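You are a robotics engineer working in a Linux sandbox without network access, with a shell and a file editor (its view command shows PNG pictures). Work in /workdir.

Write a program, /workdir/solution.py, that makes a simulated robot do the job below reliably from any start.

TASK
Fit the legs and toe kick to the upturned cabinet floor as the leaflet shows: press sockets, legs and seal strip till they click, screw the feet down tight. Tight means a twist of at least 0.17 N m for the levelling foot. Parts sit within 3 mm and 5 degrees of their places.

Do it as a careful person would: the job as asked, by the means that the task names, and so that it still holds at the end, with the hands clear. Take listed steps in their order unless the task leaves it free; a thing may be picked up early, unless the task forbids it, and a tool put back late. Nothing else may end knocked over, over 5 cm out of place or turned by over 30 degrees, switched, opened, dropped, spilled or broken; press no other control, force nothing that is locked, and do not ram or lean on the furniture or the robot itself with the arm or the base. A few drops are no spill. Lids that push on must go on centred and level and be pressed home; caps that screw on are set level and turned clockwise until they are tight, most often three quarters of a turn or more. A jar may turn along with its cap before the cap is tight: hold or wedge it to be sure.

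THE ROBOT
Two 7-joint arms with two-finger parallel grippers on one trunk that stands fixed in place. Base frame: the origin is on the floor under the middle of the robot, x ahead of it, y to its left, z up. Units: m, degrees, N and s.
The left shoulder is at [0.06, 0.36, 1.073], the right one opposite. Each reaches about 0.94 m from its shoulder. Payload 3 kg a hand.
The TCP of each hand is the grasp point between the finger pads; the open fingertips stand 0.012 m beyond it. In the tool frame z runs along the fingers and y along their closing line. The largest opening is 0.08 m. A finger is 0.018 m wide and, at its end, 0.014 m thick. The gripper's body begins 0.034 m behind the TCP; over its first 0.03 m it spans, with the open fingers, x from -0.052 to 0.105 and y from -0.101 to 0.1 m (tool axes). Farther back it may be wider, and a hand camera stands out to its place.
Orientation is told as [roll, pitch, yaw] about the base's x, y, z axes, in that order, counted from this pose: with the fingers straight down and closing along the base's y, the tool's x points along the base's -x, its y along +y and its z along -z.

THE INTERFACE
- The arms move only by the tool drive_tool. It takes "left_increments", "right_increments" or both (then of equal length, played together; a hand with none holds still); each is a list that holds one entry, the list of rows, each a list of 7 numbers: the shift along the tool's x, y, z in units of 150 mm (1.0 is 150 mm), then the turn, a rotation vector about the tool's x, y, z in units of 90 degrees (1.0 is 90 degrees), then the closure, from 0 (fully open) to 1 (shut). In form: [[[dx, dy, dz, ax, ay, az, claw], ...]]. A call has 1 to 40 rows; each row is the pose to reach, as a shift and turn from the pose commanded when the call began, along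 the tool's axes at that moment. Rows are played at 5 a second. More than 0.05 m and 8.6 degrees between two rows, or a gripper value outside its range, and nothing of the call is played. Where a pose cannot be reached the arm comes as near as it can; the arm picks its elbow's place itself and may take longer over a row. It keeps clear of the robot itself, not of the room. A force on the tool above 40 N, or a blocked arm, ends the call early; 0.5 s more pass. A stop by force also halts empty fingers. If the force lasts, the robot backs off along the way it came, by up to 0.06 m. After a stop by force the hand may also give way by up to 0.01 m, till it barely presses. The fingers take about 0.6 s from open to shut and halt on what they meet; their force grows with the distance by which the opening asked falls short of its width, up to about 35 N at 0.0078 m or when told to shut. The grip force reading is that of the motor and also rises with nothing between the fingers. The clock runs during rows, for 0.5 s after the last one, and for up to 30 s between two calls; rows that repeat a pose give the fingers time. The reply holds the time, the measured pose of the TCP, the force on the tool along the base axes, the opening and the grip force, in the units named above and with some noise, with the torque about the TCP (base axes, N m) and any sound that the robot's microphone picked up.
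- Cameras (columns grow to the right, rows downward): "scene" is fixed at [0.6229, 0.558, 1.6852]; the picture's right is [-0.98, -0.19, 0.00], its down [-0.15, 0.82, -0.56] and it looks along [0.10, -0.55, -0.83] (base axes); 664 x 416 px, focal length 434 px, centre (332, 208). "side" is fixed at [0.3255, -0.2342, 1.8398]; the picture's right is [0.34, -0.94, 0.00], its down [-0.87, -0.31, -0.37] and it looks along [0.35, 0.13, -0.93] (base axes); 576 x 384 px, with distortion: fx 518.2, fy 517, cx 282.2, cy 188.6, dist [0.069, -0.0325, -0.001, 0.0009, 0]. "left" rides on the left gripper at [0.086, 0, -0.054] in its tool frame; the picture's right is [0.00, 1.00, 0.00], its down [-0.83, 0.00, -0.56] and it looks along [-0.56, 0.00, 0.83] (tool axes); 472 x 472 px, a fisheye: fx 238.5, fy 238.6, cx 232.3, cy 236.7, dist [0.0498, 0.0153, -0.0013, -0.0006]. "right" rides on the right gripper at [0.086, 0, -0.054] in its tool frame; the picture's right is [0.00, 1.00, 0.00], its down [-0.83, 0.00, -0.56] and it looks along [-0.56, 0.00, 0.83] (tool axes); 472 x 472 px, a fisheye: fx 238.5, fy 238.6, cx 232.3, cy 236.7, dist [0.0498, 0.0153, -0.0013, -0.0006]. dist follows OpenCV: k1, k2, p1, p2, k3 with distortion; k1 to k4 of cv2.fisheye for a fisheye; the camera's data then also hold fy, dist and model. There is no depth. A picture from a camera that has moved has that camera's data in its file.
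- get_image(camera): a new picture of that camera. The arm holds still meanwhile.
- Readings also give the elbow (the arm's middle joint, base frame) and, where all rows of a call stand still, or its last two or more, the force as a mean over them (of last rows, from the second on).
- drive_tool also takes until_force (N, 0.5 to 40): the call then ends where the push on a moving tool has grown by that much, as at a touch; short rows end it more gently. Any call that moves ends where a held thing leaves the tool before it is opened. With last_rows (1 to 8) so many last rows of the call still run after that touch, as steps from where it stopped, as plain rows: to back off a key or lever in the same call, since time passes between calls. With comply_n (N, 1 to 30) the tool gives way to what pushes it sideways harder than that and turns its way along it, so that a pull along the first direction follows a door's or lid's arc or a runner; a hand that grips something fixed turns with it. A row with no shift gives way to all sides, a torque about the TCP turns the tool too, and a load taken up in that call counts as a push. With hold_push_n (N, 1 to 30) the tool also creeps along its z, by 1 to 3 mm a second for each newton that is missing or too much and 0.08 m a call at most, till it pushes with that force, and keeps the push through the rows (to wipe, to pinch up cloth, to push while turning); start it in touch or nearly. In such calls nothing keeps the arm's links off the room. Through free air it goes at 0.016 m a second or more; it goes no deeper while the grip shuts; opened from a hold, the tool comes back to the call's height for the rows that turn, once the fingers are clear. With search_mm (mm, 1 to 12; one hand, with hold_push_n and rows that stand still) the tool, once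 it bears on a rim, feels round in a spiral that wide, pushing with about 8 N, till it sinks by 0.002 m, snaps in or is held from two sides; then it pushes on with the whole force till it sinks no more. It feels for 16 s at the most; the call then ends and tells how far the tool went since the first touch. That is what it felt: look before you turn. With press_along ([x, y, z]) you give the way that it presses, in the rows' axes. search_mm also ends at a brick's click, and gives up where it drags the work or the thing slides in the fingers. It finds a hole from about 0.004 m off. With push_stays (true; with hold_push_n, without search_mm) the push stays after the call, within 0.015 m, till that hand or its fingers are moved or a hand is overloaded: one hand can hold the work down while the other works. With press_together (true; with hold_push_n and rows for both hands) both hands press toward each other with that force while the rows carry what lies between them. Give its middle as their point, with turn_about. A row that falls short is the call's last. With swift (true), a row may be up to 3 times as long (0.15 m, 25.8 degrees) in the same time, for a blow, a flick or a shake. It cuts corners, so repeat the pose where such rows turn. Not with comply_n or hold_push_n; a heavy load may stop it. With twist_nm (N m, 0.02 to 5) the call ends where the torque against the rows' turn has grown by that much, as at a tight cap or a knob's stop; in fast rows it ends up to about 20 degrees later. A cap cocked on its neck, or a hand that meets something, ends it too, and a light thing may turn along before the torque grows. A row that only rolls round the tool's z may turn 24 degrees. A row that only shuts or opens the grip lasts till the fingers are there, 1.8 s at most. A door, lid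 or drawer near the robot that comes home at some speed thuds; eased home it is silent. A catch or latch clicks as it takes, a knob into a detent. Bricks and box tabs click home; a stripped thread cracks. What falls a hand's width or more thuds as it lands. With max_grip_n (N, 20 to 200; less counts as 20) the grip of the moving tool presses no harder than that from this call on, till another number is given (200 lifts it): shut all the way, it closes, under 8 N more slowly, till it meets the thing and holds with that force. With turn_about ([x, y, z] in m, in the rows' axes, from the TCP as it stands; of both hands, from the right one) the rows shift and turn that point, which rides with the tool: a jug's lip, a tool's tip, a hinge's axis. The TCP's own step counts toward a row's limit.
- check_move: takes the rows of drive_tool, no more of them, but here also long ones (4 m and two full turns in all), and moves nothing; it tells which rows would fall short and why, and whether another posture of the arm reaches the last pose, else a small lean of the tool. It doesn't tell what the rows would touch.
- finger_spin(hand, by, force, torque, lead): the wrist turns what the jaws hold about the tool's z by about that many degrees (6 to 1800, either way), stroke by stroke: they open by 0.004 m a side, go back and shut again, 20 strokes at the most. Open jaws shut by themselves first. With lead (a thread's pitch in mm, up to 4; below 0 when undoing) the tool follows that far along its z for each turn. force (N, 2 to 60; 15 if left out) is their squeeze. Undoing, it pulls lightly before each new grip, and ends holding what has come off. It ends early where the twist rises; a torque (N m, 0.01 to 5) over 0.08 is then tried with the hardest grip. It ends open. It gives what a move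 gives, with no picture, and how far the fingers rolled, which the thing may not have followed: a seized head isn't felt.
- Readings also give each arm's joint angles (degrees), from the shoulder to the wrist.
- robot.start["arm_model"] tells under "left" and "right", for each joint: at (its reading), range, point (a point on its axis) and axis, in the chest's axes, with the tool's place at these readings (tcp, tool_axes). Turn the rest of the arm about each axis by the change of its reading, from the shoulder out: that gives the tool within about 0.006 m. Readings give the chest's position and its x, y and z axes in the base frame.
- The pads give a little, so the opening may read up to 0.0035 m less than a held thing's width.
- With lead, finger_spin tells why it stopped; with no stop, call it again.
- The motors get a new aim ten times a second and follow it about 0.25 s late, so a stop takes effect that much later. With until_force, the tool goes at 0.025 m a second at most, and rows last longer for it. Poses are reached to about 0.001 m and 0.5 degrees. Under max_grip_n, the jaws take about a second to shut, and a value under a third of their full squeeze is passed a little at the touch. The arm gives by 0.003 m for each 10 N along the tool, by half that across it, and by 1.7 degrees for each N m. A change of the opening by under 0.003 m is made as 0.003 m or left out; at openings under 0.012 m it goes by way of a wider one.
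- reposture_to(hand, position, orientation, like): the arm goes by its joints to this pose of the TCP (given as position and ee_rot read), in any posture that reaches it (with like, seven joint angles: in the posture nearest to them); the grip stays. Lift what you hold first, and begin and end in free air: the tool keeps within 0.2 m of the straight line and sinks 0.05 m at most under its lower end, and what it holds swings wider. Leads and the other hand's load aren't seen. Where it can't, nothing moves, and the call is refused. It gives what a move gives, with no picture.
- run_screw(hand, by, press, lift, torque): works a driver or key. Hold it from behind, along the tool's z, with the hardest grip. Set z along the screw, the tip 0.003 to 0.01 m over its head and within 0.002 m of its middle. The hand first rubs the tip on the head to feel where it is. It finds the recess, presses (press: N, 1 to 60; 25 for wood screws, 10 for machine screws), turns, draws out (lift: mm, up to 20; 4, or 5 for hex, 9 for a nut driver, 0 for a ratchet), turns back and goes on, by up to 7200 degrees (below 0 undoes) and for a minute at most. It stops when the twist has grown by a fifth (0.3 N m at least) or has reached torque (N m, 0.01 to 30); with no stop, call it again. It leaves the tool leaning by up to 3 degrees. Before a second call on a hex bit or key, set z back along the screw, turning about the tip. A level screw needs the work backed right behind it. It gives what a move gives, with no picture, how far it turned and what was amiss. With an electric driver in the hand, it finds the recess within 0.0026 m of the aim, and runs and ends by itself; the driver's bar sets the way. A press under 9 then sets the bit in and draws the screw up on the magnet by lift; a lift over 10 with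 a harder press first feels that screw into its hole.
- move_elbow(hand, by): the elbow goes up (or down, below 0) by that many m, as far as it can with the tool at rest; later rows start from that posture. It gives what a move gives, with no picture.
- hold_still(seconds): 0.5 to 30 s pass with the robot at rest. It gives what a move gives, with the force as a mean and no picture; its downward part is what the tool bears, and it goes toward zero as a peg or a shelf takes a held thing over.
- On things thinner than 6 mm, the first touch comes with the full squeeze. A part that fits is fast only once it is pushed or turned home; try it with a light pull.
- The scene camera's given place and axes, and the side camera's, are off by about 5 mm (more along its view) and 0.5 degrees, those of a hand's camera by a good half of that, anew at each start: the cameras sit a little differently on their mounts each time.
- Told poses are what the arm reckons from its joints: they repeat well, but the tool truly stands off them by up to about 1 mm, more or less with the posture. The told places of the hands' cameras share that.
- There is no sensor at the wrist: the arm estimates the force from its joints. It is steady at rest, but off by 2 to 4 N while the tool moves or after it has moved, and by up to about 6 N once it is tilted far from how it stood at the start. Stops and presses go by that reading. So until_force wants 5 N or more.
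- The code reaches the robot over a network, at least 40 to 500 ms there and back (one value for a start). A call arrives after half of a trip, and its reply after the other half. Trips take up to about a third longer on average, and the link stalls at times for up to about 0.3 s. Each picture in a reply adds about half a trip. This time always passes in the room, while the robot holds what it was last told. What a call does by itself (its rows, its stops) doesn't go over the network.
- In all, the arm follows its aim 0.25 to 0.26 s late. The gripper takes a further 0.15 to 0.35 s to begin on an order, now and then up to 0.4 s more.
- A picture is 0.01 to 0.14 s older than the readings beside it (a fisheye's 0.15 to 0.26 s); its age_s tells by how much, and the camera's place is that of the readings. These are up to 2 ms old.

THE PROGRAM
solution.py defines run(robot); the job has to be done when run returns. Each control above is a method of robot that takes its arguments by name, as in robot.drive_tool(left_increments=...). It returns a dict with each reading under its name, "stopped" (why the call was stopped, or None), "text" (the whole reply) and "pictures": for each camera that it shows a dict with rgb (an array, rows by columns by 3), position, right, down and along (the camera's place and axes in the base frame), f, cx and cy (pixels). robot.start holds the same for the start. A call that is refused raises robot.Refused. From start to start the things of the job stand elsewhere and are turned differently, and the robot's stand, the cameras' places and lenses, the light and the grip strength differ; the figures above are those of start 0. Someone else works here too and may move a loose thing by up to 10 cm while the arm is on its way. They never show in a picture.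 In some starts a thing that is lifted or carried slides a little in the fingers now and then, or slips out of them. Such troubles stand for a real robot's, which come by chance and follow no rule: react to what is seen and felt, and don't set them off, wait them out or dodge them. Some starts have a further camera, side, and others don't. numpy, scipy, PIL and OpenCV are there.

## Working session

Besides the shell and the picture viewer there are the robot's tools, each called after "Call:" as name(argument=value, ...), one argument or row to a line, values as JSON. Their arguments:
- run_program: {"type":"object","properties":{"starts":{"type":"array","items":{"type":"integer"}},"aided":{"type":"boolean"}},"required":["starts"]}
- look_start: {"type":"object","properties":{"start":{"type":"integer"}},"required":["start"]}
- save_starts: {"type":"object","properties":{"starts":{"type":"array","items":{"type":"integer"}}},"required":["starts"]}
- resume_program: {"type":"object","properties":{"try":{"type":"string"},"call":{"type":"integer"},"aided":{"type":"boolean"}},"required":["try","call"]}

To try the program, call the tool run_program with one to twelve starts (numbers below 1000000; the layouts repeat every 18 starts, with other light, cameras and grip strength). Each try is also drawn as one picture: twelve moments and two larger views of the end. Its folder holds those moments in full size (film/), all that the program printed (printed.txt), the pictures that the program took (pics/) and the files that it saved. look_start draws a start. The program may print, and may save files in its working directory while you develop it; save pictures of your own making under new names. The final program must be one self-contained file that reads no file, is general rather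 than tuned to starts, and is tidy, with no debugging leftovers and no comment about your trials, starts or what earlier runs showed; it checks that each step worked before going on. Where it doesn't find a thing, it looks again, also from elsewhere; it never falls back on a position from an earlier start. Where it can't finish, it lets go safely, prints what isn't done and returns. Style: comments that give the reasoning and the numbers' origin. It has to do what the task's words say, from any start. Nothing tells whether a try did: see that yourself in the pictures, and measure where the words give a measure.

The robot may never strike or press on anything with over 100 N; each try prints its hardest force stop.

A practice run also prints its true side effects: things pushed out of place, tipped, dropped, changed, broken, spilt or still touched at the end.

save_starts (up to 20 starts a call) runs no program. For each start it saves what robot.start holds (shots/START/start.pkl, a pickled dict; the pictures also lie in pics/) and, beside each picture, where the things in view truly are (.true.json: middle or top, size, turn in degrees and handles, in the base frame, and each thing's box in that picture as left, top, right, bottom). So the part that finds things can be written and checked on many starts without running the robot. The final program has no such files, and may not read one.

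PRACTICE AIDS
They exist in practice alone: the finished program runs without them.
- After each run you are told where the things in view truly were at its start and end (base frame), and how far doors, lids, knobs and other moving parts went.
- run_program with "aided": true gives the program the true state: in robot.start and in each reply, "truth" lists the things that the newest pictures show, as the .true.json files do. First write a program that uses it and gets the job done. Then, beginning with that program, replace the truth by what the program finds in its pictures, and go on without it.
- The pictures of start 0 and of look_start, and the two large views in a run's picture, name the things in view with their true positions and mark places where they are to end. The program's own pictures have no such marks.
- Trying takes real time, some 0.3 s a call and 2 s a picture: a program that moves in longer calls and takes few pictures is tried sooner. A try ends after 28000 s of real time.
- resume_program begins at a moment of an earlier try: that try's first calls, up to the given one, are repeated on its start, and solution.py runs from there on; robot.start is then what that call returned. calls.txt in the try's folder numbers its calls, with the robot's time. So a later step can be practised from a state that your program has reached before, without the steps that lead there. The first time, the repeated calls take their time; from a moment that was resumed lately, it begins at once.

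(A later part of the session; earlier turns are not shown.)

```bash
cd /workdir/dev && sed -n 1,420p src/60_job.py
```

```text
# ---------------------------------------------------------------------------------------------
# The job.
# ---------------------------------------------------------------------------------------------
# Where a hand stands to look the bench over, three views at a time: how far ahead of the panel's
# middle and aside of it, and the hand's yaw and pitch. The last round is for the panel itself.
ROUNDS = [((-0.03, 0.31, 0, 10), (0.13, 0.31, 0, 0), (0.07, 0.36, -75, 10)),
          ((-0.10, 0.22, 20, 15), (0.12, 0.37, -30, 5), (-0.02, 0.37, -110, 10)),
          ((-0.05, 0.07, 0, 10), (0.02, 0.10, -80, 10), (-0.10, 0.0, 25, 20))]


def aligned(thing, seat):
    """The least motion that takes the part to the seat, given its symmetry."""
    motion = shift(place(seat) - place(thing.pose)) @ swing(thing.pose[:3, 2], seat[:3, 2], place(thing.pose))
    if thing.kind.period:
        off = bearing((inverse(seat) @ motion @ thing.pose)[:, 0])
        motion = spin(seat[:3, 2], -wrap(off, thing.kind.period), place(seat)) @ motion
    return motion


class Job:
    def __init__(self, robot):
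        readings = dict(robot.start)
        self.arms = self.left, self.right = [Arm(robot, readings, name) for name in ('left', 'right')]
        self.active = self.right    # the arm that last set out
        self.world = None
        self.first_views, self.first_things = [], []
        self.unseen = 0             # how many parts the last search left unfound
        self.misses = 0             # failed attempts with the present hold on a part
        self.fruitless = 0          # searches in a row that gave nothing to take
        self.doubted = []           # places where a close look did not bear a find out

    def partner(self, arm):
        return self.right if arm is self.left else self.left

    # ----- Getting about

    def route(self, arm, goal):
        """Over whatever is in the way with 20 mm of room (else 8); if need be, bowed toward the
        robot to get round the leaflet."""
        if self.world is None:
            return arm.move(goal)
        arm.snags.append(goal)      # till it has got there
        cloud, straight = self.world.cloud(), arm.path([goal])
        for room, inward in itertools.product((0.02, 0.008), (0, 0.06, 0.12)):
            middle = shift(-inward * X) @ straight[(len(straight) - 1) // 2]
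            way = self.world.overpass(arm, [arm.aim] + arm.path([middle, goal], pace=0.019), cloud, room)
            if way:
                arm.move(*way, goal)
                return arm.snags.pop()
        raise Trouble(f'no free way for the {arm.name} arm')

    def park(self, arm):
        home = shift([0.60, 0.56, 1.02] if arm is self.left else [0.64, -0.43, 1.03]) @ tool(0)
        if apart(arm.pose, home)[0] > 0.01:
            self.route(arm, home)

    def travel(self, arm, goal):
        self.park(self.partner(arm))
        self.active = arm
        self.route(arm, goal)

    def look_from(self, arm, pose):
        self.travel(arm, arm.within_reach(pose, 0.69))
        return arm.look()

    # ----- Finding things

    def find_panel(self):
        """The panel's rough pose from its 16 peg holes, whose spacing also tells its height."""
        for x, y in ((0.51, -0.15), (0.58, 0.0), (0.58, -0.3), (0.45, -0.05)):
            view = self.look_from(self.right, shift([x, y, 1.08]) @ tool(0))
            for below in (0.34, 0.36, 0.32, 0.38, 0.30, 0.40, 0.28):
                middle = np.array([x + 0.17, y, 1.08 - below])
                panel, count = match_panel(find_holes(view, middle, 0.3))
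                if count >= 13:
                    return panel
        raise Trouble('the cabinet floor was not found')

    def calibrate_hand(self, arm, rough):
        """Finds how the camera sits on this hand, and returns the panel's pose as it sees it."""
        views = []
        for ahead, aside, yaw, pitch, distance in (
                (-0.01, -0.07, 0, 10, 0.26), (-0.01, 0.07, 0, 10, 0.26), (-0.01, 0.03, 50, 10, 0.22),
                (0.04, 0.03, -10, 0, 0.20), (-0.03, 0.02, -70, 10, 0.22), (-0.01, 0.03, -150, 15, 0.24)):
            point = apply(rough, [ahead, aside * arm.side, 0])
            views.append(self.look_from(arm, aimed(point, yaw * arm.side, pitch, distance)))
        found = calibrate(views, rough)
        if found:
            # Pictures leave 2 mm of doubt between the camera's height and the panel's: feel it.
            touch = shift(apply(found[1], [-0.08, 0.02 * arm.side, FINGERTIP])) @ tool(-45 * arm.side)
            arm.closure = 1
            arm.move(raised(touch, 0.05), raised(touch, 0.012))
            touched = arm.feel(raised(touch, -0.012), force=5) > 3 * MM
            found = touched and calibrate(views, found[1], arm.pose[2, 3] - FINGERTIP)
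            arm.move(raised(touch, 0.02))
            arm.closure = 0
            arm.move(raised(touch, 0.2))
        if not found:
            raise Trouble(f'the {arm.name} camera could not be set up on the peg holes')
        arm.mount, panel = found
        return panel

    def survey(self, arm, panel, stands):
        return [self.look_from(arm, shift(place(panel) + [ahead, aside * arm.side, 0.25])
                               @ tool(yaw * arm.side, pitch))
                for ahead, aside, yaw, pitch in stands]

    def collect(self, views, side, on_panel=False, as_delivered=False):
        """The lacking parts that the views show on that side of the bench, with their support."""
        world, bench = self.world, self.world.bench
        span = sorted(world.panel[1, 3] + side * np.array((-0.15, 0.2) if on_panel else (0.1, 0.6)))
        area = np.array([[bench.low[0], max(span[0], bench.low[1] - 0.02)], [bench.high[0], span[1]]])
        grounds = [bench.height, world.panel[2, 3]] if on_panel else [bench.height]
        kinds = [kind for kind in KINDS if world.lacking(kind)]
        models = [kind.resting(rest, ground * Z) for kind in kinds for ground in grounds
                  for rest in ([kind.rests[kind.delivered]] if as_delivered else kind.rests)]
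        return find_parts(views, models, world.guesses() if on_panel else [], area, bench,
                          world.loose + world.fixtures(), [] if as_delivered else kinds)

    def adopt(self, found):
        """Takes the best finds for the lacking parts. One that lies in what was taken for clutter
        has to be a sure find, and the clutter is then mapped anew."""
        world = self.world
        for thing in sorted(found, key=found.get, reverse=True):
            cluttered = thing.gap(world.clutter, 1) <= 0
            on_leg = [station for station in range(4) if thing.kind is FOOT
                      and apart(thing.pose, world.seat(FOOT, station))[0] < 0.015]
            if on_leg:      # it may have caught the thread, and must not be lifted then
                world.note_fitted(FOOT, on_leg[0], FOOT.bears * MM)
            elif world.lacking(thing.kind) and (found[thing] > 0.75 or not cluttered):
                world.loose = [other for other in world.loose if not overlap(thing, other)] + [thing]
                if cluttered:
                    self.first_things.append(copy.copy(thing))
                    world.clutter = find_clutter(self.first_views, world.bench, self.first_things)

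    def set_up(self):
        self.left.drift = np.zeros(3)
        panel = self.calibrate_hand(self.right, self.find_panel())
        views = {self.right: self.survey(self.right, panel, ROUNDS[0])}
        self.left.drift = place(self.calibrate_hand(self.left, panel)) - place(panel)
        views[self.left] = self.survey(self.left, panel, ROUNDS[0])
        self.first_views = views[self.left] + views[self.right]
        bench = Bench(panel, self.first_views)
        self.world = world = World(bench, find_leaflet(self.first_views, bench))
        self.adopt({thing: support for arm in self.arms
                    for thing, support in self.collect(views[arm], arm.side, as_delivered=True).items()})
        self.first_things = [copy.copy(thing) for thing in world.loose + world.fixtures()]
        world.clutter = find_clutter(self.first_views, bench, self.first_things)

    def search(self, kind, station):
        """Looks over the bench again, nearest places first, while a part that has gone astray is
        not found or none of the kind is known."""
        world = self.world
        here = (place(self.active.pose) - place(world.panel))[1]
        rounds = sorted(itertools.product(self.arms, ROUNDS),
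                        key=lambda entry: abs(entry[0].side * entry[1][0][1] - here)
                        + 0.2 * (entry[1] is ROUNDS[1]))
        for arm, stands in rounds:
            if sum(map(world.lacking, KINDS)) <= self.unseen and (
                    (kind, station) in world.fitted or any(thing.kind is kind for thing in world.loose)):
                break
            views = self.survey(arm, world.panel, stands)
            world.review(views)
            self.adopt(self.collect(views, arm.side, stands is ROUNDS[2]))
        self.unseen = sum(map(world.lacking, KINDS))

    # ----- Choosing how

    def onward(self, arm, held, station, cloud):
        """The cost of getting a held part to its seat without laying it down."""
        if angle(held.pose[:3, 2], -Z) < 40 and held.grip is held.kind.grips[0]:
            return self.world.seating(arm, held, station, cloud)[0]
        return 10 + self.world.passing(arm, self.partner(arm), held, station, cloud)[0]

    def choose_grasp(self, things, ways, station=..., limit=np.inf):
        """The cheapest of the ways to take one of the things. If a station is given, the part has
        to get there without being laid down, and that counts too."""
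        world, options, known, best = self.world, [], {}, None
        for thing, arm in itertools.product(things, self.arms):
            cloud = world.cloud(without=thing)
            for grasp in itertools.chain(*(ways(arm, thing, grip) for grip in thing.kind.grips)):
                upright = station is not ... and is_upright(thing)
                options.append((grasp.cost + (world.seating(arm, grasp.held, station)[0] if upright else 0),
                                grasp, cloud))
        for least, grasp, cloud in sorted(options, key=lambda option: option[0]):
            if least >= limit:
                break
            grasp.cost += world.hindrance(grasp, cloud)
            if grasp.cost < limit and station is not ...:
                # Grasps that hold the part alike, but for its symmetry, go on alike.
                pose, period = grasp.held.pose, grasp.thing.kind.period
                key = (grasp.arm, grasp.held.grip, *pose[:3, 2].round(2), *place(pose).round(3),
                       period and round(bearing(pose[1, :3])) % period)
                if key not in known:
                    known[key] = self.onward(grasp.arm, grasp.held, station, cloud)
                grasp.cost += known[key]
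            if grasp.cost < limit:
                best, limit = grasp, grasp.cost
        return best

    def choose_laying(self, arm, station):
        """The way to set the held part down from which it can be taken on best."""
        world, kind = self.world, arm.held.kind
        near = place(world.panel) + ([0, 0, 0] if kind is SOCKET else [-0.03, 0.25 * arm.side, 0])
        best, limit = None, 100
        for count, way in enumerate(itertools.islice(world.layings(arm, arm.held, near), 0, 72, 3)):
            grasp = station is not ... and self.choose_grasp([way[1]], square_grasps, station, limit)
            if grasp:
                best, limit = way, grasp.cost
            elif best is None:
                best = way
            if limit < 25 + 5 * count:
                break
        if best is None:
            raise Trouble(f'no place to lay the {kind.name} down')
        return best

    # ----- Handling

    def check_hold(self, arm, view=None):
        """Measures how the part sits in the fingers. A leg held across shows this hand's camera
        little but its end, so that is left to the other hand's."""
        if view or arm.held.kind is not LEG or abs(arm.held.pose[2, 2]) > 0.7:
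            view = view or arm.look()
            others = [] if apart(view.hand.pose, arm.pose)[0] < MM else [hand(arm.pose, arm.opening)]
            load, support = fit_held(view, arm.load, arm.pose, others)
            if support > 0.5:
                arm.held = load.at(inverse(arm.pose) @ load.pose)

    def close_in(self, grasp):
        """From the hover pose to the part, and grips it."""
        arm = grasp.arm
        arm.snags.append(grasp.pose)
        if arm.feel(grasp.pose, pace=0.005, force=7) > 2 * MM:
            raise Trouble(f'the {arm.name} hand met something on its way to the {grasp.thing.kind.name}')
        arm.grip(grasp.held, square=grasp.square)
        arm.snags.pop()
        self.misses = 0 if grasp.square else 2
        if not grasp.square:
            arm.held = squared_up(arm.held, arm.opening)

    def take(self, grasp):
        arm, thing, world = grasp.arm, grasp.thing, self.world
        arm.closure = 1 - grasp.opening / OPEN
        # A long part is looked at from higher up, so that an end of it shows.
        self.travel(arm, backed(grasp.pose, HOVER if thing.radius < 0.1 else 0.13))
        view = arm.look()
        others = [other for other in world.loose + world.fixtures() if other is not thing]
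        measured, support = judge([view], thing, others)
        world.review([view])
        # Grey on white has faint edges. So what a new search has found again is believed on less.
        if support < (0.3 if any(norm(thing.centre - centre) < 0.01 for centre in self.doubted) else 0.55):
            self.doubted.append(thing.centre)
            world.loose = [other for other in world.loose if other is not thing]
            arm.snags.append(grasp.pose)
            raise Trouble(f'the {thing.kind.name} is not where it was')
        thing.pose = measured.pose
        if world.hindrance(grasp, world.cloud(without=thing)) == np.inf:
            raise Trouble(f'there is less room round the {thing.kind.name} than it seemed')
        arm.move(backed(grasp.pose, 0.045))
        world.loose = [other for other in world.loose if other is not thing]
        self.close_in(grasp)
        arm.move(raised(arm.aim, 0.035), pace=0.015)
        self.check_hold(arm)

    def let_go(self, arm):
        if arm.held:
            arm.open(min(arm.opening + PLAY, OPEN))
        arm.move(backed(arm.aim, HOVER), pace=0.02)

    def hand_over(self, giver, pose, grasp):
        taker = grasp.arm
        self.travel(giver, pose)
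        taker.closure = 1 - grasp.opening / OPEN
        self.route(taker, backed(grasp.pose, 0.11))
        taker.move(backed(grasp.pose, 0.05))
        self.check_hold(giver, taker.look())
        grasp.thing.pose = inverse(aligned(giver.load, grasp.thing.pose)) @ grasp.thing.pose
        givers = hand(giver.pose, giver.opening + PLAY).skin(6 * MM)
        if hand(grasp.pose, grasp.opening).gap(givers, 0.01) < 2 * MM:
            raise Trouble(f'the {grasp.thing.kind.name} has slid in the {giver.name} hand')
        taker.move(backed(grasp.pose, 0.04))
        self.close_in(grasp)
        self.let_go(giver)
        self.park(giver)
        self.active = taker
        self.check_hold(taker)

    def lay_down(self, arm, station):
        pose, laid = self.choose_laying(arm, station)
        self.travel(arm, raised(pose, 0.03))
        arm.feel(raised(pose, -8 * MM), force=5)
        self.world.loose.append(laid)
        self.let_go(arm)

    def pass_rake(self, giver):
        """Hands the strip to the other arm, crosswise in the air, so that it holds it as a rake."""
        taker = self.partner(giver)
        meeting = shift(place(self.world.panel) + [-0.08, 0.04, 0.18]) @ spin(Z, -90 * taker.side)
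        pose = max((meeting @ spin(Z, turn) @ inverse(giver.held.pose) for turn in (0, 180)),
                   key=lambda pose: pose[1, 3] * giver.side)
        self.hand_over(giver, pose, Grasp(taker, STRIP.at(meeting), RAKE, clearing(RAKE)))

    def rake(self, things):
        """Draws in a part that lies beyond the fingers' reach, with the seal strip."""
        world = self.world
        jobs = [(arm, thing) for thing, arm in itertools.product(things, self.arms)
                if thing.centre[0] > world.panel[0, 3] + 0.15 and world.raking(arm, RAKE, thing)]
        strips = [thing for thing in world.loose if thing.kind is STRIP and thing not in things]
        grasp = jobs and self.choose_grasp(strips, square_grasps)
        if not grasp:
            raise Trouble('no part of the next kind is in sight and in reach')
        arm, thing = jobs[0]
        self.take(grasp)
        if grasp.arm is arm:
            self.pass_rake(arm)
        self.pass_rake(self.partner(arm))
        self.travel(arm, raised(world.raking(arm, RAKE, thing)[0], 0.06))
        self.check_hold(arm)
        stroke = world.raking(arm, arm.held, thing)
        if stroke is None:
            raise Trouble('the seal strip has slid in the fingers')
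        arm.move(raised(stroke[0], 0.05), stroke[0], pace=0.01)
        arm.feel(stroke[1], pace=0.003, force=8)
        arm.move(raised(arm.aim, 0.06), pace=0.015)

    # ----- Fitting

    def sight_seat(self, view, kind, station, hidden_by):
        """The part's seat as this picture shows it. The same picture shows the held part, so the
        errors of arm and camera drop out."""
        world = self.world
        holes = [Thing(HOLE, world.panel @ shift(hole)) for number, hole in enumerate(HOLES)
                 if (SOCKET, number // 4) not in world.fitted]
        seat = world.seat(kind, station)
        fit = Fit([view], holes + world.assembly(), [2 * MM, 2 * MM, 0.5 * MM, 0, 0, 0.5],
                  shift(place(seat)), hidden_by + world.loose, windows=(3, 2, 1.2, 0.8))
        if fit.support < 0.4:       # a poor picture: the panel's last measure has to do
            return seat
        # The panel has 2 mm of play between its corner blocks; the bench keeps its height.
        world.bench.panel = raised(fit.motion @ world.panel, -fit.step[2])
        return fit.motion @ seat

    def set_on(self, arm, station, pose):
        """Lines the part up over its seat and lowers it till it bears. Returns the seated pose."""
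        kind = arm.held.kind
        above = (kind.entry + 12) * MM
        self.travel(arm, raised(pose, above))
        for _ in range(3):
            view = arm.look()
            self.check_hold(arm, view)
            pose = aligned(arm.load, self.sight_seat(view, kind, station, [arm.load])) @ arm.pose
            distance, turn = apart(arm.pose, raised(pose, above))
            if distance < 2.5 * MM and turn < 1.5:
                break
            arm.move(raised(pose, above))
        arm.heard = ''
        arm.feel(raised(pose, above - 8 * MM), raised(pose, -MM))
        if arm.pose[2, 3] - pose[2, 3] > (kind.bears + 2.5) * MM:       # caught on a rim: feel round
            arm.press([arm.aim] * 10, 10, search_mm=4)
        return pose

    def press_home(self, arm, pose):
        """Presses the part till it clicks. The strip does so only within 2 mm of its place, and
        nothing guides it lengthwise, so it is also tried a little to either side."""
        kind, lengthwise = arm.held.kind, arm.load.pose[:3, 0]
        for offset in (0, 1.5, -1.5, 3, -3, 4.5, -4.5) if kind is STRIP else (0,):
            if kind is STRIP and 'snap' not in arm.heard:
                slide = (place(pose) - place(arm.pose)) @ lengthwise + offset * MM
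                arm.drive([shift(slide * lengthwise + MM * Z) @ arm.pose] * 3)
            if 'snap' not in arm.heard:
                arm.press([arm.aim] * 10, 30)
            for _ in range(5):      # beyond 30 N, in steps of about 4 N up to the robot's own stop
                if 'snap' in arm.heard or arm.drive([shift(2.2 * MM * arm.downward()) @ arm.aim] * 3):
                    break
            arm.press([arm.aim] * 5, 2)
            if 'snap' in arm.heard:
                return
            if arm.pose[2, 3] - pose[2, 3] > (kind.bears + 3) * MM:
                break
        raise Trouble(f'the {kind.name} did not click')

    def stroke(self, arm, station, span):
        """Turns the gripped foot clockwise under a light push, as far as the hand has room, and
        lets go. Returns how high the foot then stands and the twist that it held against."""
        world, start, axis = self.world, arm.aim, place(arm.load.pose)
        foot, arm.held = arm.held, None     # once on its thread it is never lifted: the leg would come too
        turned, stopped = 0, None
        while turned < span - 12 and not stopped:
            # 90 degrees a call, so that the push is taken up anew as the foot sinks.
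            turns = np.linspace(turned, min(turned + 90, span - 12), 13)[1:]
            level = raised(start, arm.pose[2, 3] - start[2, 3])
            stopped = arm.press([spin(Z, -turn, axis) @ level for turn in turns], 5, twist_nm=0.5)
            turned = turns[-1]
        # The wrist's own friction blurs its torque by 0.2 N m. So the pads are wound on till they
        # slip on a tight foot, and the twist is what the reading drops by as they let go.
        arm.drive([spin(Z, -turn, axis) @ arm.aim for turn in (3, 6, 9, 12, 12, 12)])
        proud = (arm.pose @ foot.pose)[2, 3] - world.seat(FOOT, station)[2, 3]
        twist = arm.reading('wrist_torque')[2]
        arm.open(clearing(foot))
        world.note_fitted(FOOT, station, proud)
        return proud, twist - arm.reading('wrist_torque')[2]

    def sight_foot(self, view, station):
        """How far above its seat the picture shows a foot that stands on its leg."""
        world = self.world
        foot = FOOT.at(raised(world.seat(FOOT, station), 4 * MM))
        others = world.assembly(set(world.fitted) - {(FOOT, station)})
        fit = Fit([view], [foot], [MM / 2, MM / 2, 5 * MM, 0, 0, 0], foot.pose, others)
        world.note_fitted(FOOT, station, 4 * MM + fit.step[2])
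        return 4 * MM + fit.step[2]

    def screw_down(self, station):
        """Tightens a foot that stands on its leg, stroke by stroke, from the roomiest hold."""
        world = self.world
        foot = world.fitted.pop((FOOT, station))
        cloud = world.cloud()
        world.fitted[FOOT, station] = foot
```

```bash
cd /workdir/dev && sed -n 420,560p src/60_job.py
```

```text
        world.fitted[FOOT, station] = foot
        holds = [(arm, from_above(FOOT, 0, pitch)) for arm in self.arms for pitch in range(-30, 31, 5)]
        arm, held = min(holds, key=lambda hold: world.seating(*hold, station, cloud)[0]
                        + 10 * (hold[0] is not self.active))
        _, start, span = world.seating(arm, held, station, cloud)
        if span == 0:
            raise Trouble('there is no room to turn the foot')
        axis, proud = place(world.seat(FOOT, station)), foot.pose[2, 3] - FOOT.seat * MM
        arm.closure = 1 - clearing(held) / OPEN
        # The thread's pitch is 3 mm, so three turns take the foot home; six are allowed.
        for _ in range(6 * 360 // (span - 12) + 1):
            ways = [spin(Z, -turn, axis) @ raised(start, proud + 4 * MM) for turn in np.arange(0, span + 1, 6.5)]
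            nearest = min(range(len(ways)), key=lambda i: apart(ways[i], arm.aim)[1])
            if np.less(apart(ways[nearest], arm.aim), (8 * MM, 8)).all():
                arm.move(*ways[nearest::-1], raised(start, proud))      # back round the foot
            else:
                self.travel(arm, backed(raised(start, proud), HOVER))
                arm.feel(raised(start, proud), pace=0.005, force=7)
            # Under 25 N of grip the pads slip at about 0.5 N m, which spares the thread.
            del world.fitted[FOOT, station]     # till the jaws have found it there
            arm.grip(FOOT.at(inverse(arm.pose) @ raised(start, proud) @ held.pose), force=25)
            proud, twist = self.stroke(arm, station, span)
            if twist > 0.26:        # half as much again as the 0.17 N m asked for
                self.let_go(arm)
                if proud > 4 * MM or ALWAYS_SIGHT:      # jammed, or only the hand's reckoning has drifted?
                    proud = self.sight_foot(arm.look(), station)
                if proud < 4 * MM:
                    return
        raise Trouble('the foot does not get tight')

    def install(self, arm, station, pose, span):
        kind = arm.held.kind
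        pose = self.set_on(arm, station, pose)
        proud = arm.pose[2, 3] - pose[2, 3]
        if kind is FOOT:
            self.stroke(arm, station, span)
            return
        if kind is not BOARD:
            self.press_home(arm, pose)
        elif proud > 5 * MM:        # its clips just slide down the legs
            raise Trouble('the toe kick does not go on')
        self.world.note_fitted(kind, station)
        self.world.done.add((kind, station))
        self.let_go(arm)

    def advance(self, kind, station):
        """Does the next step toward having a part of that kind home at the station."""
        world = self.world
        arm = next((arm for arm in self.arms if arm.held), None)
        if arm is None:
            self.search(kind, station)
            if (kind, station) in world.fitted:
                self.screw_down(station)
                return world.done.add((kind, station))
            # What has fallen on the panel comes first: it may be in the way there.
            things = [thing for thing in world.loose if thing.kind is kind]
            things = [thing for thing in things if world.bench.on_panel(thing.centre)] or things
            grasp = (self.choose_grasp(things, square_grasps, station)
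                     or self.choose_grasp(things, square_grasps)
                     or self.choose_grasp(things, world.awkward_grasps))
            self.fruitless = 0 if grasp else self.fruitless + 1
            if grasp:
                return self.take(grasp)
            try:
                return self.rake(things)
            finally:        # moved or not, they are looked for anew
                world.loose, self.unseen = [thing for thing in world.loose if thing not in things], 0
        if arm.held.kind is not kind:
            return self.lay_down(arm, None)
        cloud = world.cloud()
        if self.misses < 2:     # else a fresh hold is the likeliest cure
            cost, pose, span = world.seating(arm, arm.held, station, cloud)
            if cost < np.inf:
                return self.install(arm, station, pose, span)
            if angle(arm.held.pose[:3, 2], -Z) > 40 or arm.held.grip is not kind.grips[0]:
                cost, pose, grasp = world.passing(arm, self.partner(arm), arm.held, station, cloud)
                if cost < np.inf:
                    return self.hand_over(arm, pose, grasp)
        return self.lay_down(arm, station)

    def back_off(self):
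        """Gets both hands clear of whatever they were at: the empty ones first."""
        self.misses += 1
        for arm in sorted(self.arms, key=lambda arm: arm.held is not None):
            with contextlib.suppress(Trouble):
                if arm.held:
                    arm.move(raised(arm.aim, 0.05))
                elif arm.pose[2, 3] < 1.0:
                    arm.open(min(max(arm.opening + 0.01, 0.035), OPEN))
                    arm.move(backed(arm.aim, 0.05))

    def persist(self, step, finished, attempts):
        """Repeats the step till the condition holds, backing off from whatever goes wrong."""
        for _ in range(attempts):
            try:
                step()
            except Trouble as trouble:
                print(f'Trouble: {trouble}.')
                self.back_off()
            if finished():
                return True
        return False

    def work(self):
        if self.persist(self.set_up, lambda: self.world, 3):
            for step in STEPS:
                self.persist(lambda: self.advance(*step), lambda: step in self.world.done or self.fruitless > 2, 20)
                if step not in self.world.done:
                    break

    def leave(self):
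        """Puts down what is still held, takes the hands clear, and tells what is not done."""
        for arm in self.arms:
            if arm.held:
                self.persist(lambda: self.lay_down(arm, ...), lambda: not arm.held, 3)
            self.persist(lambda: self.park(arm), lambda: arm.pose[2, 3] > 1.0, 3)
        undone = [kind.name for kind, station in STEPS
                  if not self.world or (kind, station) not in self.world.done]
        print('Not done: ' + ', '.join(undone) + '.' if undone else 'All parts are fitted.')


def run(robot):
    job = Job(robot)
    try:
        job.work()
    finally:
        job.leave()
```

```bash
cd /workdir/dev && cat src/50_world.py
```

```text
# ---------------------------------------------------------------------------------------------
# What stands where, and which hand poses that leaves free. Costs count in degrees of tilt.
# ---------------------------------------------------------------------------------------------
HOVER = 0.06            # a hand comes to a part from this far back along its fingers
PLAY = 14 * MM          # the jaws open this much wider than the part
LEAST_ROOM = 3 * MM
STEEPEST_PUSH = 22      # the arm gives unevenly, so a more tilted hand would push sideways


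@dataclasses.dataclass(eq=False)
class Grasp:
    arm: Arm
    thing: Thing
    held: Thing         # the same in the tool frame
    opening: float      # at which the jaws come to it
    cost: float = 0.0
    square: bool = True     # else the shutting jaws will shove or turn the part

    @property
    def pose(self):
        return self.thing.pose @ inverse(self.held.pose)


def clearing(held):
    """The opening at which the jaws come to a part and leave it."""
    return min(held.grip.width * MM + PLAY, OPEN)


def is_upright(thing):
    return thing.pose[2, 2] > 0.95


def hand(pose, opening):
    return Thing(hand_solids(round(opening / MM)), pose)


def from_above(kind, yaw, pitch, handle=None):
    """The upright part in the tool frame, gripped by a hand that is turned so."""
    handle = kind.grips[0].handles[0] if handle is None else handle
    return kind.at(inverse(shift(np.multiply(handle, MM)) @ tool(yaw, pitch) @ shift(-PAD * Z)))


# As a rake, the strip is held near one end. A steeper hand could not lay it down again.
RAKE = from_above(STRIP, 0, -22, (-105, 0, 9))


def holds(thing, grip, step=None):
    """The places where the grip takes the part, how far they run, and the closing lines there."""
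    poses = [thing.pose @ spin(Z, turn) for turn in range(0, 360, step or grip.step)]
    rows = [(apply(pose, np.multiply(handle, MM)), pose[:3, :3] @ grip.run * MM, pose[:3, :3] @ grip.across * side)
            for pose, handle, side in itertools.product(poses, grip.handles, (1, -1))]
    _, distinct = np.unique(np.round(rows, 4) + 0.0, axis=0, return_index=True)
    return np.array(rows)[np.sort(distinct)].swapaxes(0, 1)


def level_holds(thing, grip):
    """Those of them that a hand from above can use, with the tool's yaw and roll."""
    points, runs, lines = holds(thing, grip)
    angles = np.c_[bearing(lines.T) - 90, np.degrees(np.arcsin(lines[:, 2].clip(-1, 1)))]
    level = abs(angles[:, 1]) < min(abs(angles[:, 1]).min() + 12, 46)
    return list(zip(points[level], runs[level], angles[level]))


def jaws_at(point, angles, offset=(0, 0, 0)):
    """The tool pose with that yaw, roll and pitch whose pads' middle is offset so from the point."""
    yaw, roll, pitch = angles
    return shift(point) @ spin(Z, yaw) @ spin(X, roll) @ spin(Y, pitch) @ DOWN @ shift(offset - PAD * Z)


def square_grasps(arm, thing, grip):
    """The ways to take a part without disturbing it."""
    opening = clearing(thing.kind.at(thing.pose, grip))
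    # The fingertips must stay off the ground, and off a socket's plate: the hand may go higher.
    floor = thing.heights()[0] + (20 * MM if thing.kind is SOCKET and is_upright(thing) else 2 * MM)
    for (point, _, (yaw, roll)), pitch in itertools.product(level_holds(thing, grip), range(-40, 41, 5)):
        pose = jaws_at(point, (yaw, roll, pitch))
        lift = max(floor - apply(pose, FINGERTIP * Z)[2] + abs(pose[2, :2]) @ [9 * MM, opening / 2 + 14 * MM], 0)
        pose = raised(pose, lift)
        cost = 2 * abs(roll) + abs(pitch) + lift / MM + arm.strain(pose)
        if thing.kind is STRIP and abs(wrap(bearing(point - thing.centre) - yaw)) > 90:
            cost += 30      # the camera has to look toward the nearer end
        if lift < 6 * MM and cost < np.inf:
            yield Grasp(arm, thing, thing.kind.at(inverse(pose) @ thing.pose, grip), opening, cost)


def bite(held):
    """How the shutting jaws would meet a part, from rays cast between them 4 mm apart. Returns the
    opening that clears it and a cost: for a part that they turn or shove before they hold it, and
    for one that narrows beside the pads, since it may squirt out there."""
    rays = np.stack(np.meshgrid(np.arange(-12, 13, 4), 0, np.arange(-8, 17, 4)), -1)[0] * MM
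    jaws = np.array([rays + OPEN / 2 * Y, rays - OPEN / 2 * Y])
    bulge = OPEN / MM * (0.5 - held.entry(jaws, jaws[::-1]).clip(0, 1))     # toward each jaw, in mm
    # A pad covers five rays by five. The middle of these nine places is the one aimed at.
    met = np.lib.stride_tricks.sliding_window_view(bulge, (5, 5), (1, 2)).max((3, 4))
    widths, shove = met.sum(0), abs(met[0, 1, 1] - met[1, 1, 1]) / 2
    askew, narrowing = abs(widths[1, 1] - held.grip.width), (widths[1, 1] - widths).clip(0, 8).mean()
    return min(2 * bulge.max() * MM + 8 * MM, OPEN), 2 * askew + (2 + askew / 3) * shove + 20 * narrowing


def in_and_out(pose):
    """A hand comes to a pose along its fingers and leaves it upward."""
    return [backed(pose, d) for d in (0, 0.015, 0.035, HOVER)] + [raised(pose, h) for h in (0.025, 0.05)]


def squared_up(held, opening):
    """A part as the jaws leave it when they have met it askew: centred between them and, if they
    have shut to its width, turned square."""
    points, runs, lines = holds(held, held.grip, 1 if held.grip.step <= 15 else None)
    points = (points + np.linspace(-1, 1, 41)[:, None, None] * runs).reshape(-1, 3)
    motion = shift(-points[norm((points - PAD * Z) * [1, 0, 1]).argmin()] * Y)
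    if opening / MM < held.grip.width + 2:
        motion = swing(lines[lines[:, 1].argmax()], Y, PAD * Z) @ motion
    return held.at(motion @ held.pose)


class World:
    def __init__(self, bench, leaflet):
        self.bench, self.leaflet = bench, leaflet
        self.clutter = np.empty((0, 3))
        self.loose = []
        self.fitted = {}        # (kind, station): the part, posed in the panel's frame
        self.done = set()       # those of them that are also home and tight

    @property
    def panel(self):
        return self.bench.panel

    def assembly(self, keys=None):
        return [part.at(self.panel @ part.pose) for key, part in self.fitted.items()
                if keys is None or key in keys]

    def fixtures(self):
        return [Thing(PANEL, self.panel), self.leaflet] + self.assembly()

    def lacking(self, kind):
        """How many parts of the kind are neither fitted nor known to lie somewhere."""
        return kind.count - [t.kind for t in self.loose + list(self.fitted.values())].count(kind)

    def seat(self, kind, station):
        """Where the part belongs. Toe kick and strip have no station."""
        if station is not None:
            return self.panel @ shift(STATIONS[station] + kind.seat * MM * Z)
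        in_front = STATIONS[2:].mean(0) - CLIP_Y * MM * X
        return self.panel @ shift(in_front + kind.seat * MM * Z) @ spin(Z, -90)

    def note_fitted(self, kind, station, proud=0.0):
        pose = inverse(self.panel) @ raised(self.seat(kind, station), proud)
        self.fitted[kind, station] = kind.at(pose)

    def guesses(self):
        """Lacking parts as they would stand had they dropped into a vacant seat."""
        return [kind.at(raised(self.seat(kind, station), kind.bears * MM)) for kind, station in STEPS
                if self.lacking(kind) and (kind, station) not in self.fitted]

    def review(self, views):
        """Measures anew the loose parts that the views show well; forgets those that are gone."""
        for thing in list(self.loose):
            others = [other for other in self.loose + self.fixtures() if other is not thing]
            clear = [view for view in views if norm(view.eye - thing.centre) < 0.33
                     and view.shows(thing.core(), others).mean() > 0.7]
            if clear:
                measured, support = judge(clear, thing, others)
                thing.pose = measured.pose
                if support < 0.5:
                    self.loose.remove(thing)

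    def cloud(self, without=None):
        """Points on everything that a hand could meet. The panel's lie 3 mm low, so that a part
        or a fingertip may come down on it; the leaflet's 3 mm near, as it is measured from afar."""
        parts = [thing for thing in self.loose + self.assembly() if thing is not without]
        return np.concatenate([self.clutter, self.leaflet.skin(8 * MM) - 3 * MM * X,
                               Thing(PANEL + CORNER_BLOCKS, raised(self.panel, -3 * MM)).skin(8 * MM)]
                              + [thing.skin(5 * MM) for thing in parts])

    def room(self, poses, opening, cloud, held=None, enough=0.012, least=LEAST_ROOM):
        """The least distance of the hand, and of what it holds, from anything, up to `enough`."""
        solids = hand_solids(round(opening / MM))
        whole, body = Thing(solids, np.eye(4)), Thing(solids[4:], np.eye(4))
        for pose in poses:
            corners = apply(pose, body.corners)
            # One wall stands at the bench's back edge, another 0.1 m beyond its right edge.
            enough = min(enough, corners[:, 2].min() - self.bench.height - 5 * MM,
                         self.bench.high[0] - corners[:, 0].max(),
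                         corners[:, 1].min() - self.bench.low[1] + 0.1)
            enough = whole.at(pose).gap(cloud, enough)
            if held:
                enough = held.at(pose @ held.pose).gap(cloud, enough)
            if enough < least:
                break
        return enough

    def overpass(self, arm, line, cloud, room):
        """The line of poses, raised where it lacks that much room; None if the arm cannot do so.
        A part is carried no higher than need be: if it slips, it then falls least."""
        opening = arm.opening if arm.held else max(arm.opening, (1 - arm.closure) * OPEN)

        def lifted(pose, height):
            return arm.within_reach(raised(pose, height - pose[2, 3]), FULL_STRETCH)

        def clear(pose):
            lowest = (arm.held.at(pose @ arm.held.pose) if arm.held else hand(pose, opening)).heights()[0]
            return (lowest > self.bench.height + 0.05       # even unseen, no small part is higher
                    and self.room([pose], opening, cloud, arm.held, room, room) >= room)

        needs = []
        for pose in line:
            heights = np.arange(min(line[0][2, 3], line[-1][2, 3]) if arm.held else pose[2, 3], 1.15, 0.015)
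            needs.append(next((height for height in heights if clear(lifted(pose, height))), None))
            if needs[-1] is None:
                return None
        # Up in good time, and down only after the last obstacle.
        needs = maximum_filter1d(needs, 5, mode='nearest')
        heights = np.minimum(np.maximum.accumulate(needs), np.maximum.accumulate(needs[::-1])[::-1])
        way = [lifted(line[i], heights[i]) for i in (*range(0, len(line) - 1, 2), -1)]
        between = arm.path(way, pace=0.015, start=way[0])
        return way if self.room(between, opening, cloud, arm.held, room, room / 2) >= room / 2 else None

    def crowding(self, pose, opening, cloud):
        """A cost for little room on the way to the pose and from it; infinite if that is blocked."""
        room = self.room(in_and_out(pose), opening, cloud)
        return np.inf if room < LEAST_ROOM else 3 * (0.012 - room) / MM

    def hindrance(self, grasp, cloud):
        """The same for a grasp, whose hand must also clear the part itself."""
        own = hand(grasp.pose, grasp.opening).gap(grasp.thing.skin(3 * MM), 0.01)
        if own < 0.5 * MM:
            return np.inf
        return self.crowding(grasp.pose, grasp.opening, cloud)

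    def awkward_grasps(self, arm, thing, grip):
        """The best way, if any, to get a far or cramped part out of its corner: anywhere along it,
        askew, or with the edges of the pads. That leaves too much choice for a grid."""
        level, cloud, skin = level_holds(thing, grip), self.cloud(without=thing), thing.skin(3 * MM)
        cloud = cloud[norm(cloud - thing.centre) < 0.3 + thing.radius]

        def weigh(choice):
            point, run, (yaw, roll) = level[int(choice[0] * len(level)) % len(level)]
            pose = jaws_at(point + choice[1] * run, choice[2:5] + [yaw, roll, 0], choice[5:] * MM)
            held = thing.kind.at(inverse(pose) @ thing.pose, grip)
            opening, cost = bite(held)
            fingers = hand(pose, opening)
            # What is amiss counts by the millimetre, so that the search is led to where all fits.
            amiss = [arm.stretch(pose) - FULL_STRETCH + 2 * MM, thing.heights()[0] + 2 * MM - fingers.heights()[0],
                     2.5 * MM - fingers.gap(skin, 0.01)]
            amiss.append(4 * MM - self.room(in_and_out(pose), opening, cloud, None, 4 * MM)
                         if max(amiss) < 2 * MM else 0.01)
            cost += min(arm.strain(pose), 200) / 3 + norm(choice[4:] * [0.1, 1, 0, 1]) + 50 * np.maximum(amiss, 0).sum() / MM
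            return Grasp(arm, thing, held, opening, cost, square=False)

        if not level or norm(thing.centre - arm.shoulder) > 0.97 + thing.radius:
            return []
        # Which hold and where along it; the hand's yaw, roll and pitch; its offset in mm. Jaws turn
        # a small part square as they shut, but not a long one.
        spans = np.array([1, 1, 35 if thing.radius < 0.1 else 8, 15, 55, 14, 10, 14])
        best = differential_evolution(lambda choice: weigh(choice).cost, np.c_[-spans, spans], seed=0,
                                      popsize=8, maxiter=100, tol=0.03, recombination=0.9, polish=False)
        return [weigh(best.x)] if best.fun < 100 else []

    def seating(self, arm, held, station, cloud=None):
        """The cost and the tool's pose for fitting the held part, and for a foot the degrees that
        it can be turned from there. Without a cloud, a quick lower bound that ignores obstacles."""
        kind, seat = held.kind, self.seat(held.kind, station)
        tilt = angle(held.pose[:3, 2], -Z)
        if tilt > (STEEPEST_PUSH if kind is not FOOT else 37) or held.grip is not kind.grips[0]:
            return np.inf, None, 0
        if cloud is None and not kind.period:
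            return tilt, None, 0
        options = []
        for turn in range(0, -360, -(kind.period or 15)):       # clockwise
            pose = seat @ spin(Z, turn) @ inverse(held.pose)
            cost = tilt + arm.strain(pose) + arm.strain(raised(pose, 0.05))
            if cloud is not None and cost < np.inf:
                cost += self.crowding(pose, clearing(held), cloud)
            options.append((cost, pose, 0))
        if kind is FOOT:
            free = [cost < np.inf for cost, _, _ in options] * 2 + [False]
            spans = [15 * (min(free.index(False, i) - i, 19) - 1) for i in range(len(options))]
            options = [(tilt + cost / 5 + 2000 / span if span >= 30 else np.inf, pose, span)
                       for (cost, pose, _), span in zip(options, spans)]
        return min(options, key=lambda option: option[0])

    def passing(self, giver, taker, held, station, cloud):
        """The cost of handing the part over in the air, the giver's pose, and the taker's grasp."""
        kind, best = held.kind, (np.inf, None, None)
        if held.pose[0, 2] > 0.5 and held.pose[2, 2] < 0.5:     # the giver's camera is in the way
            return best
        givers = hand(np.eye(4), clearing(held)).skin(6 * MM)
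        # The taker's jaws close the same way as the giver's, or across them.
        grip = kind.grips[0]
        yaws = bearing(held.pose[1, :3]) + np.arange(0, 360, 90) if grip.step == 15 else (0, 180)
        for pitch, yaw, handle in itertools.product(sorted(range(-25, 26, 5), key=abs), yaws, grip.handles):
            taken = from_above(kind, yaw, pitch, handle)
            relative = held.pose @ inverse(taken.pose)
            lean = angle(relative[:3, 2], Z) / 2
            if (abs(pitch) + max(lean - 50, 0) > best[0] or lean > 75
                    or min(hand(backed(relative, d), clearing(taken)).gap(givers, 0.01)
                           for d in (0, 0.03, HOVER)) < 5 * MM):
                continue
            # The hands meet from left and right, leaning alike.
            across, up = unit(Z - relative[:3, 2]) * -giver.side, unit(-Z - relative[:3, 2])
            frame = np.eye(4)
            frame[:3, :3] = [np.cross(across, up), across, up]
            for height in (0.13, 0.155, 0.18, 0.21):
                meeting = place(self.panel) + [0, 0.06 * giver.side, height]
                pose = shift(meeting - apply(frame, held.centre)) @ frame
                takes = [backed(pose @ relative, d) for d in (0, HOVER)]
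                cost = giver.strain(pose) + taker.strain(takes[0]) + max(lean - 50, 0)
                if cost < best[0] and min(self.room([pose, backed(pose, HOVER)], clearing(held), cloud, held),
                                          self.room(takes, clearing(taken), cloud)) > 0.01:
                    cost += self.seating(taker, taken, station, cloud)[0]
                    if cost < best[0]:
                        best = cost, pose, Grasp(taker, kind.at(pose @ held.pose), taken, clearing(taken))
                    break
        return best

    def raking(self, arm, held, thing):
        """The tool's poses before and after a stroke with which the held strip draws a far part
        60 mm nearer, or None. The strip hangs at 75 degrees: a flatter one would wedge a leg."""
        cloud, others = self.cloud(), self.cloud(without=thing)
        ground = thing.centre * [1, 1, 0] + self.bench.height * Z
        for turn in (0, 15, -15, 30, -30):
            frame = shift(ground) @ spin(Z, bearing(ground - arm.shoulder) + turn)
            for behind in np.arange(20, 60, 2):
                tip = frame @ shift(np.array([behind, 0, 6]) * MM) @ spin(Y, 75) @ spin(X, 180)
                start = tip @ shift(np.array([-134, 0, -21]) * MM) @ inverse(held.pose)
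                if held.at(start @ held.pose).gap(cloud, 0.01) > 6 * MM:
                    end = shift(-0.07 * frame[:3, 0]) @ start
                    if arm.strain(start) < np.inf and self.room([start, end], 0.02, others, held) > LEAST_ROOM:
                        return start, end
                    break
        return None

    def spots(self, kind, near):
        """Flat, roomy places to lay a part on, the nearest to a point first."""
        radius = 0.045
        points = grid(self.bench.low, self.bench.high, self.bench.height, 0.02).reshape(-1, 3)
        points = points[self.bench.holds(points, radius + 0.02)]
        on_panel = self.bench.on_panel(points, -radius)
        on_panel &= norm(points[:, None, :2] - apply(self.panel, STATIONS)[:, :2]).min(1) > 0.065
        points[on_panel, 2] = self.panel[2, 3]
        points = points[(on_panel & (kind is SOCKET)) | ~self.bench.on_panel(points, radius + 0.02)]
        cloud = self.cloud()
        standing = cloud[~self.bench.on_panel(cloud, 0.02) | (cloud[:, 2] > self.panel[2, 3])]
        room = cKDTree(standing[:, :2]).query(points[:, :2])[0]
        cost = norm((points - near)[:, :2]) + 3 * np.maximum(0.08 - room, 0)
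        return [points[i] for i in np.argsort(cost) if room[i] > radius + 0.01]

    def layings(self, arm, held, near):
        """Ways to set the held part down: the tool's pose, and the part as it will then lie.
        Upright is best, if the hand need not lean by over 45 degrees for that."""
        kind, cloud, ways = held.kind, self.cloud(), []
        for rest in kind.rests:     # the part's symmetry leaves a choice of poses for the hand
            hold = min((spin(Z, turn) @ inverse(held.pose) for turn in range(0, 360, kind.period or 3)),
                       key=lambda hold: (rest @ hold)[2, 2])
            ways.append((max(angle((rest @ hold)[:3, 2], -Z), 45), rest, hold))
        ways = [way[1:] for way in sorted(ways, key=lambda way: way[0]) if way[0] < 55]
        ways.append((DOWN @ held.pose, inverse(held.pose)))     # else just as it hangs, to tip over
        for (rest, hold), spot in itertools.product(ways, self.spots(kind, near)[:80:2]):
            parts = [kind.resting(rest, spot, yaw) for yaw in range(0, 360, 15)]
            for laid in sorted(parts, key=lambda laid: arm.strain(laid.pose @ hold)):
                pose = laid.pose @ hold
                if (arm.strain(pose) < 20 and laid.gap(cloud, 0.01) > 2 * MM
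                        and self.bench.holds(apply(laid.pose, laid.corners)).all()
                        and self.crowding(pose, min(arm.opening + PLAY, OPEN), cloud) < np.inf):
                    yield pose, laid
```

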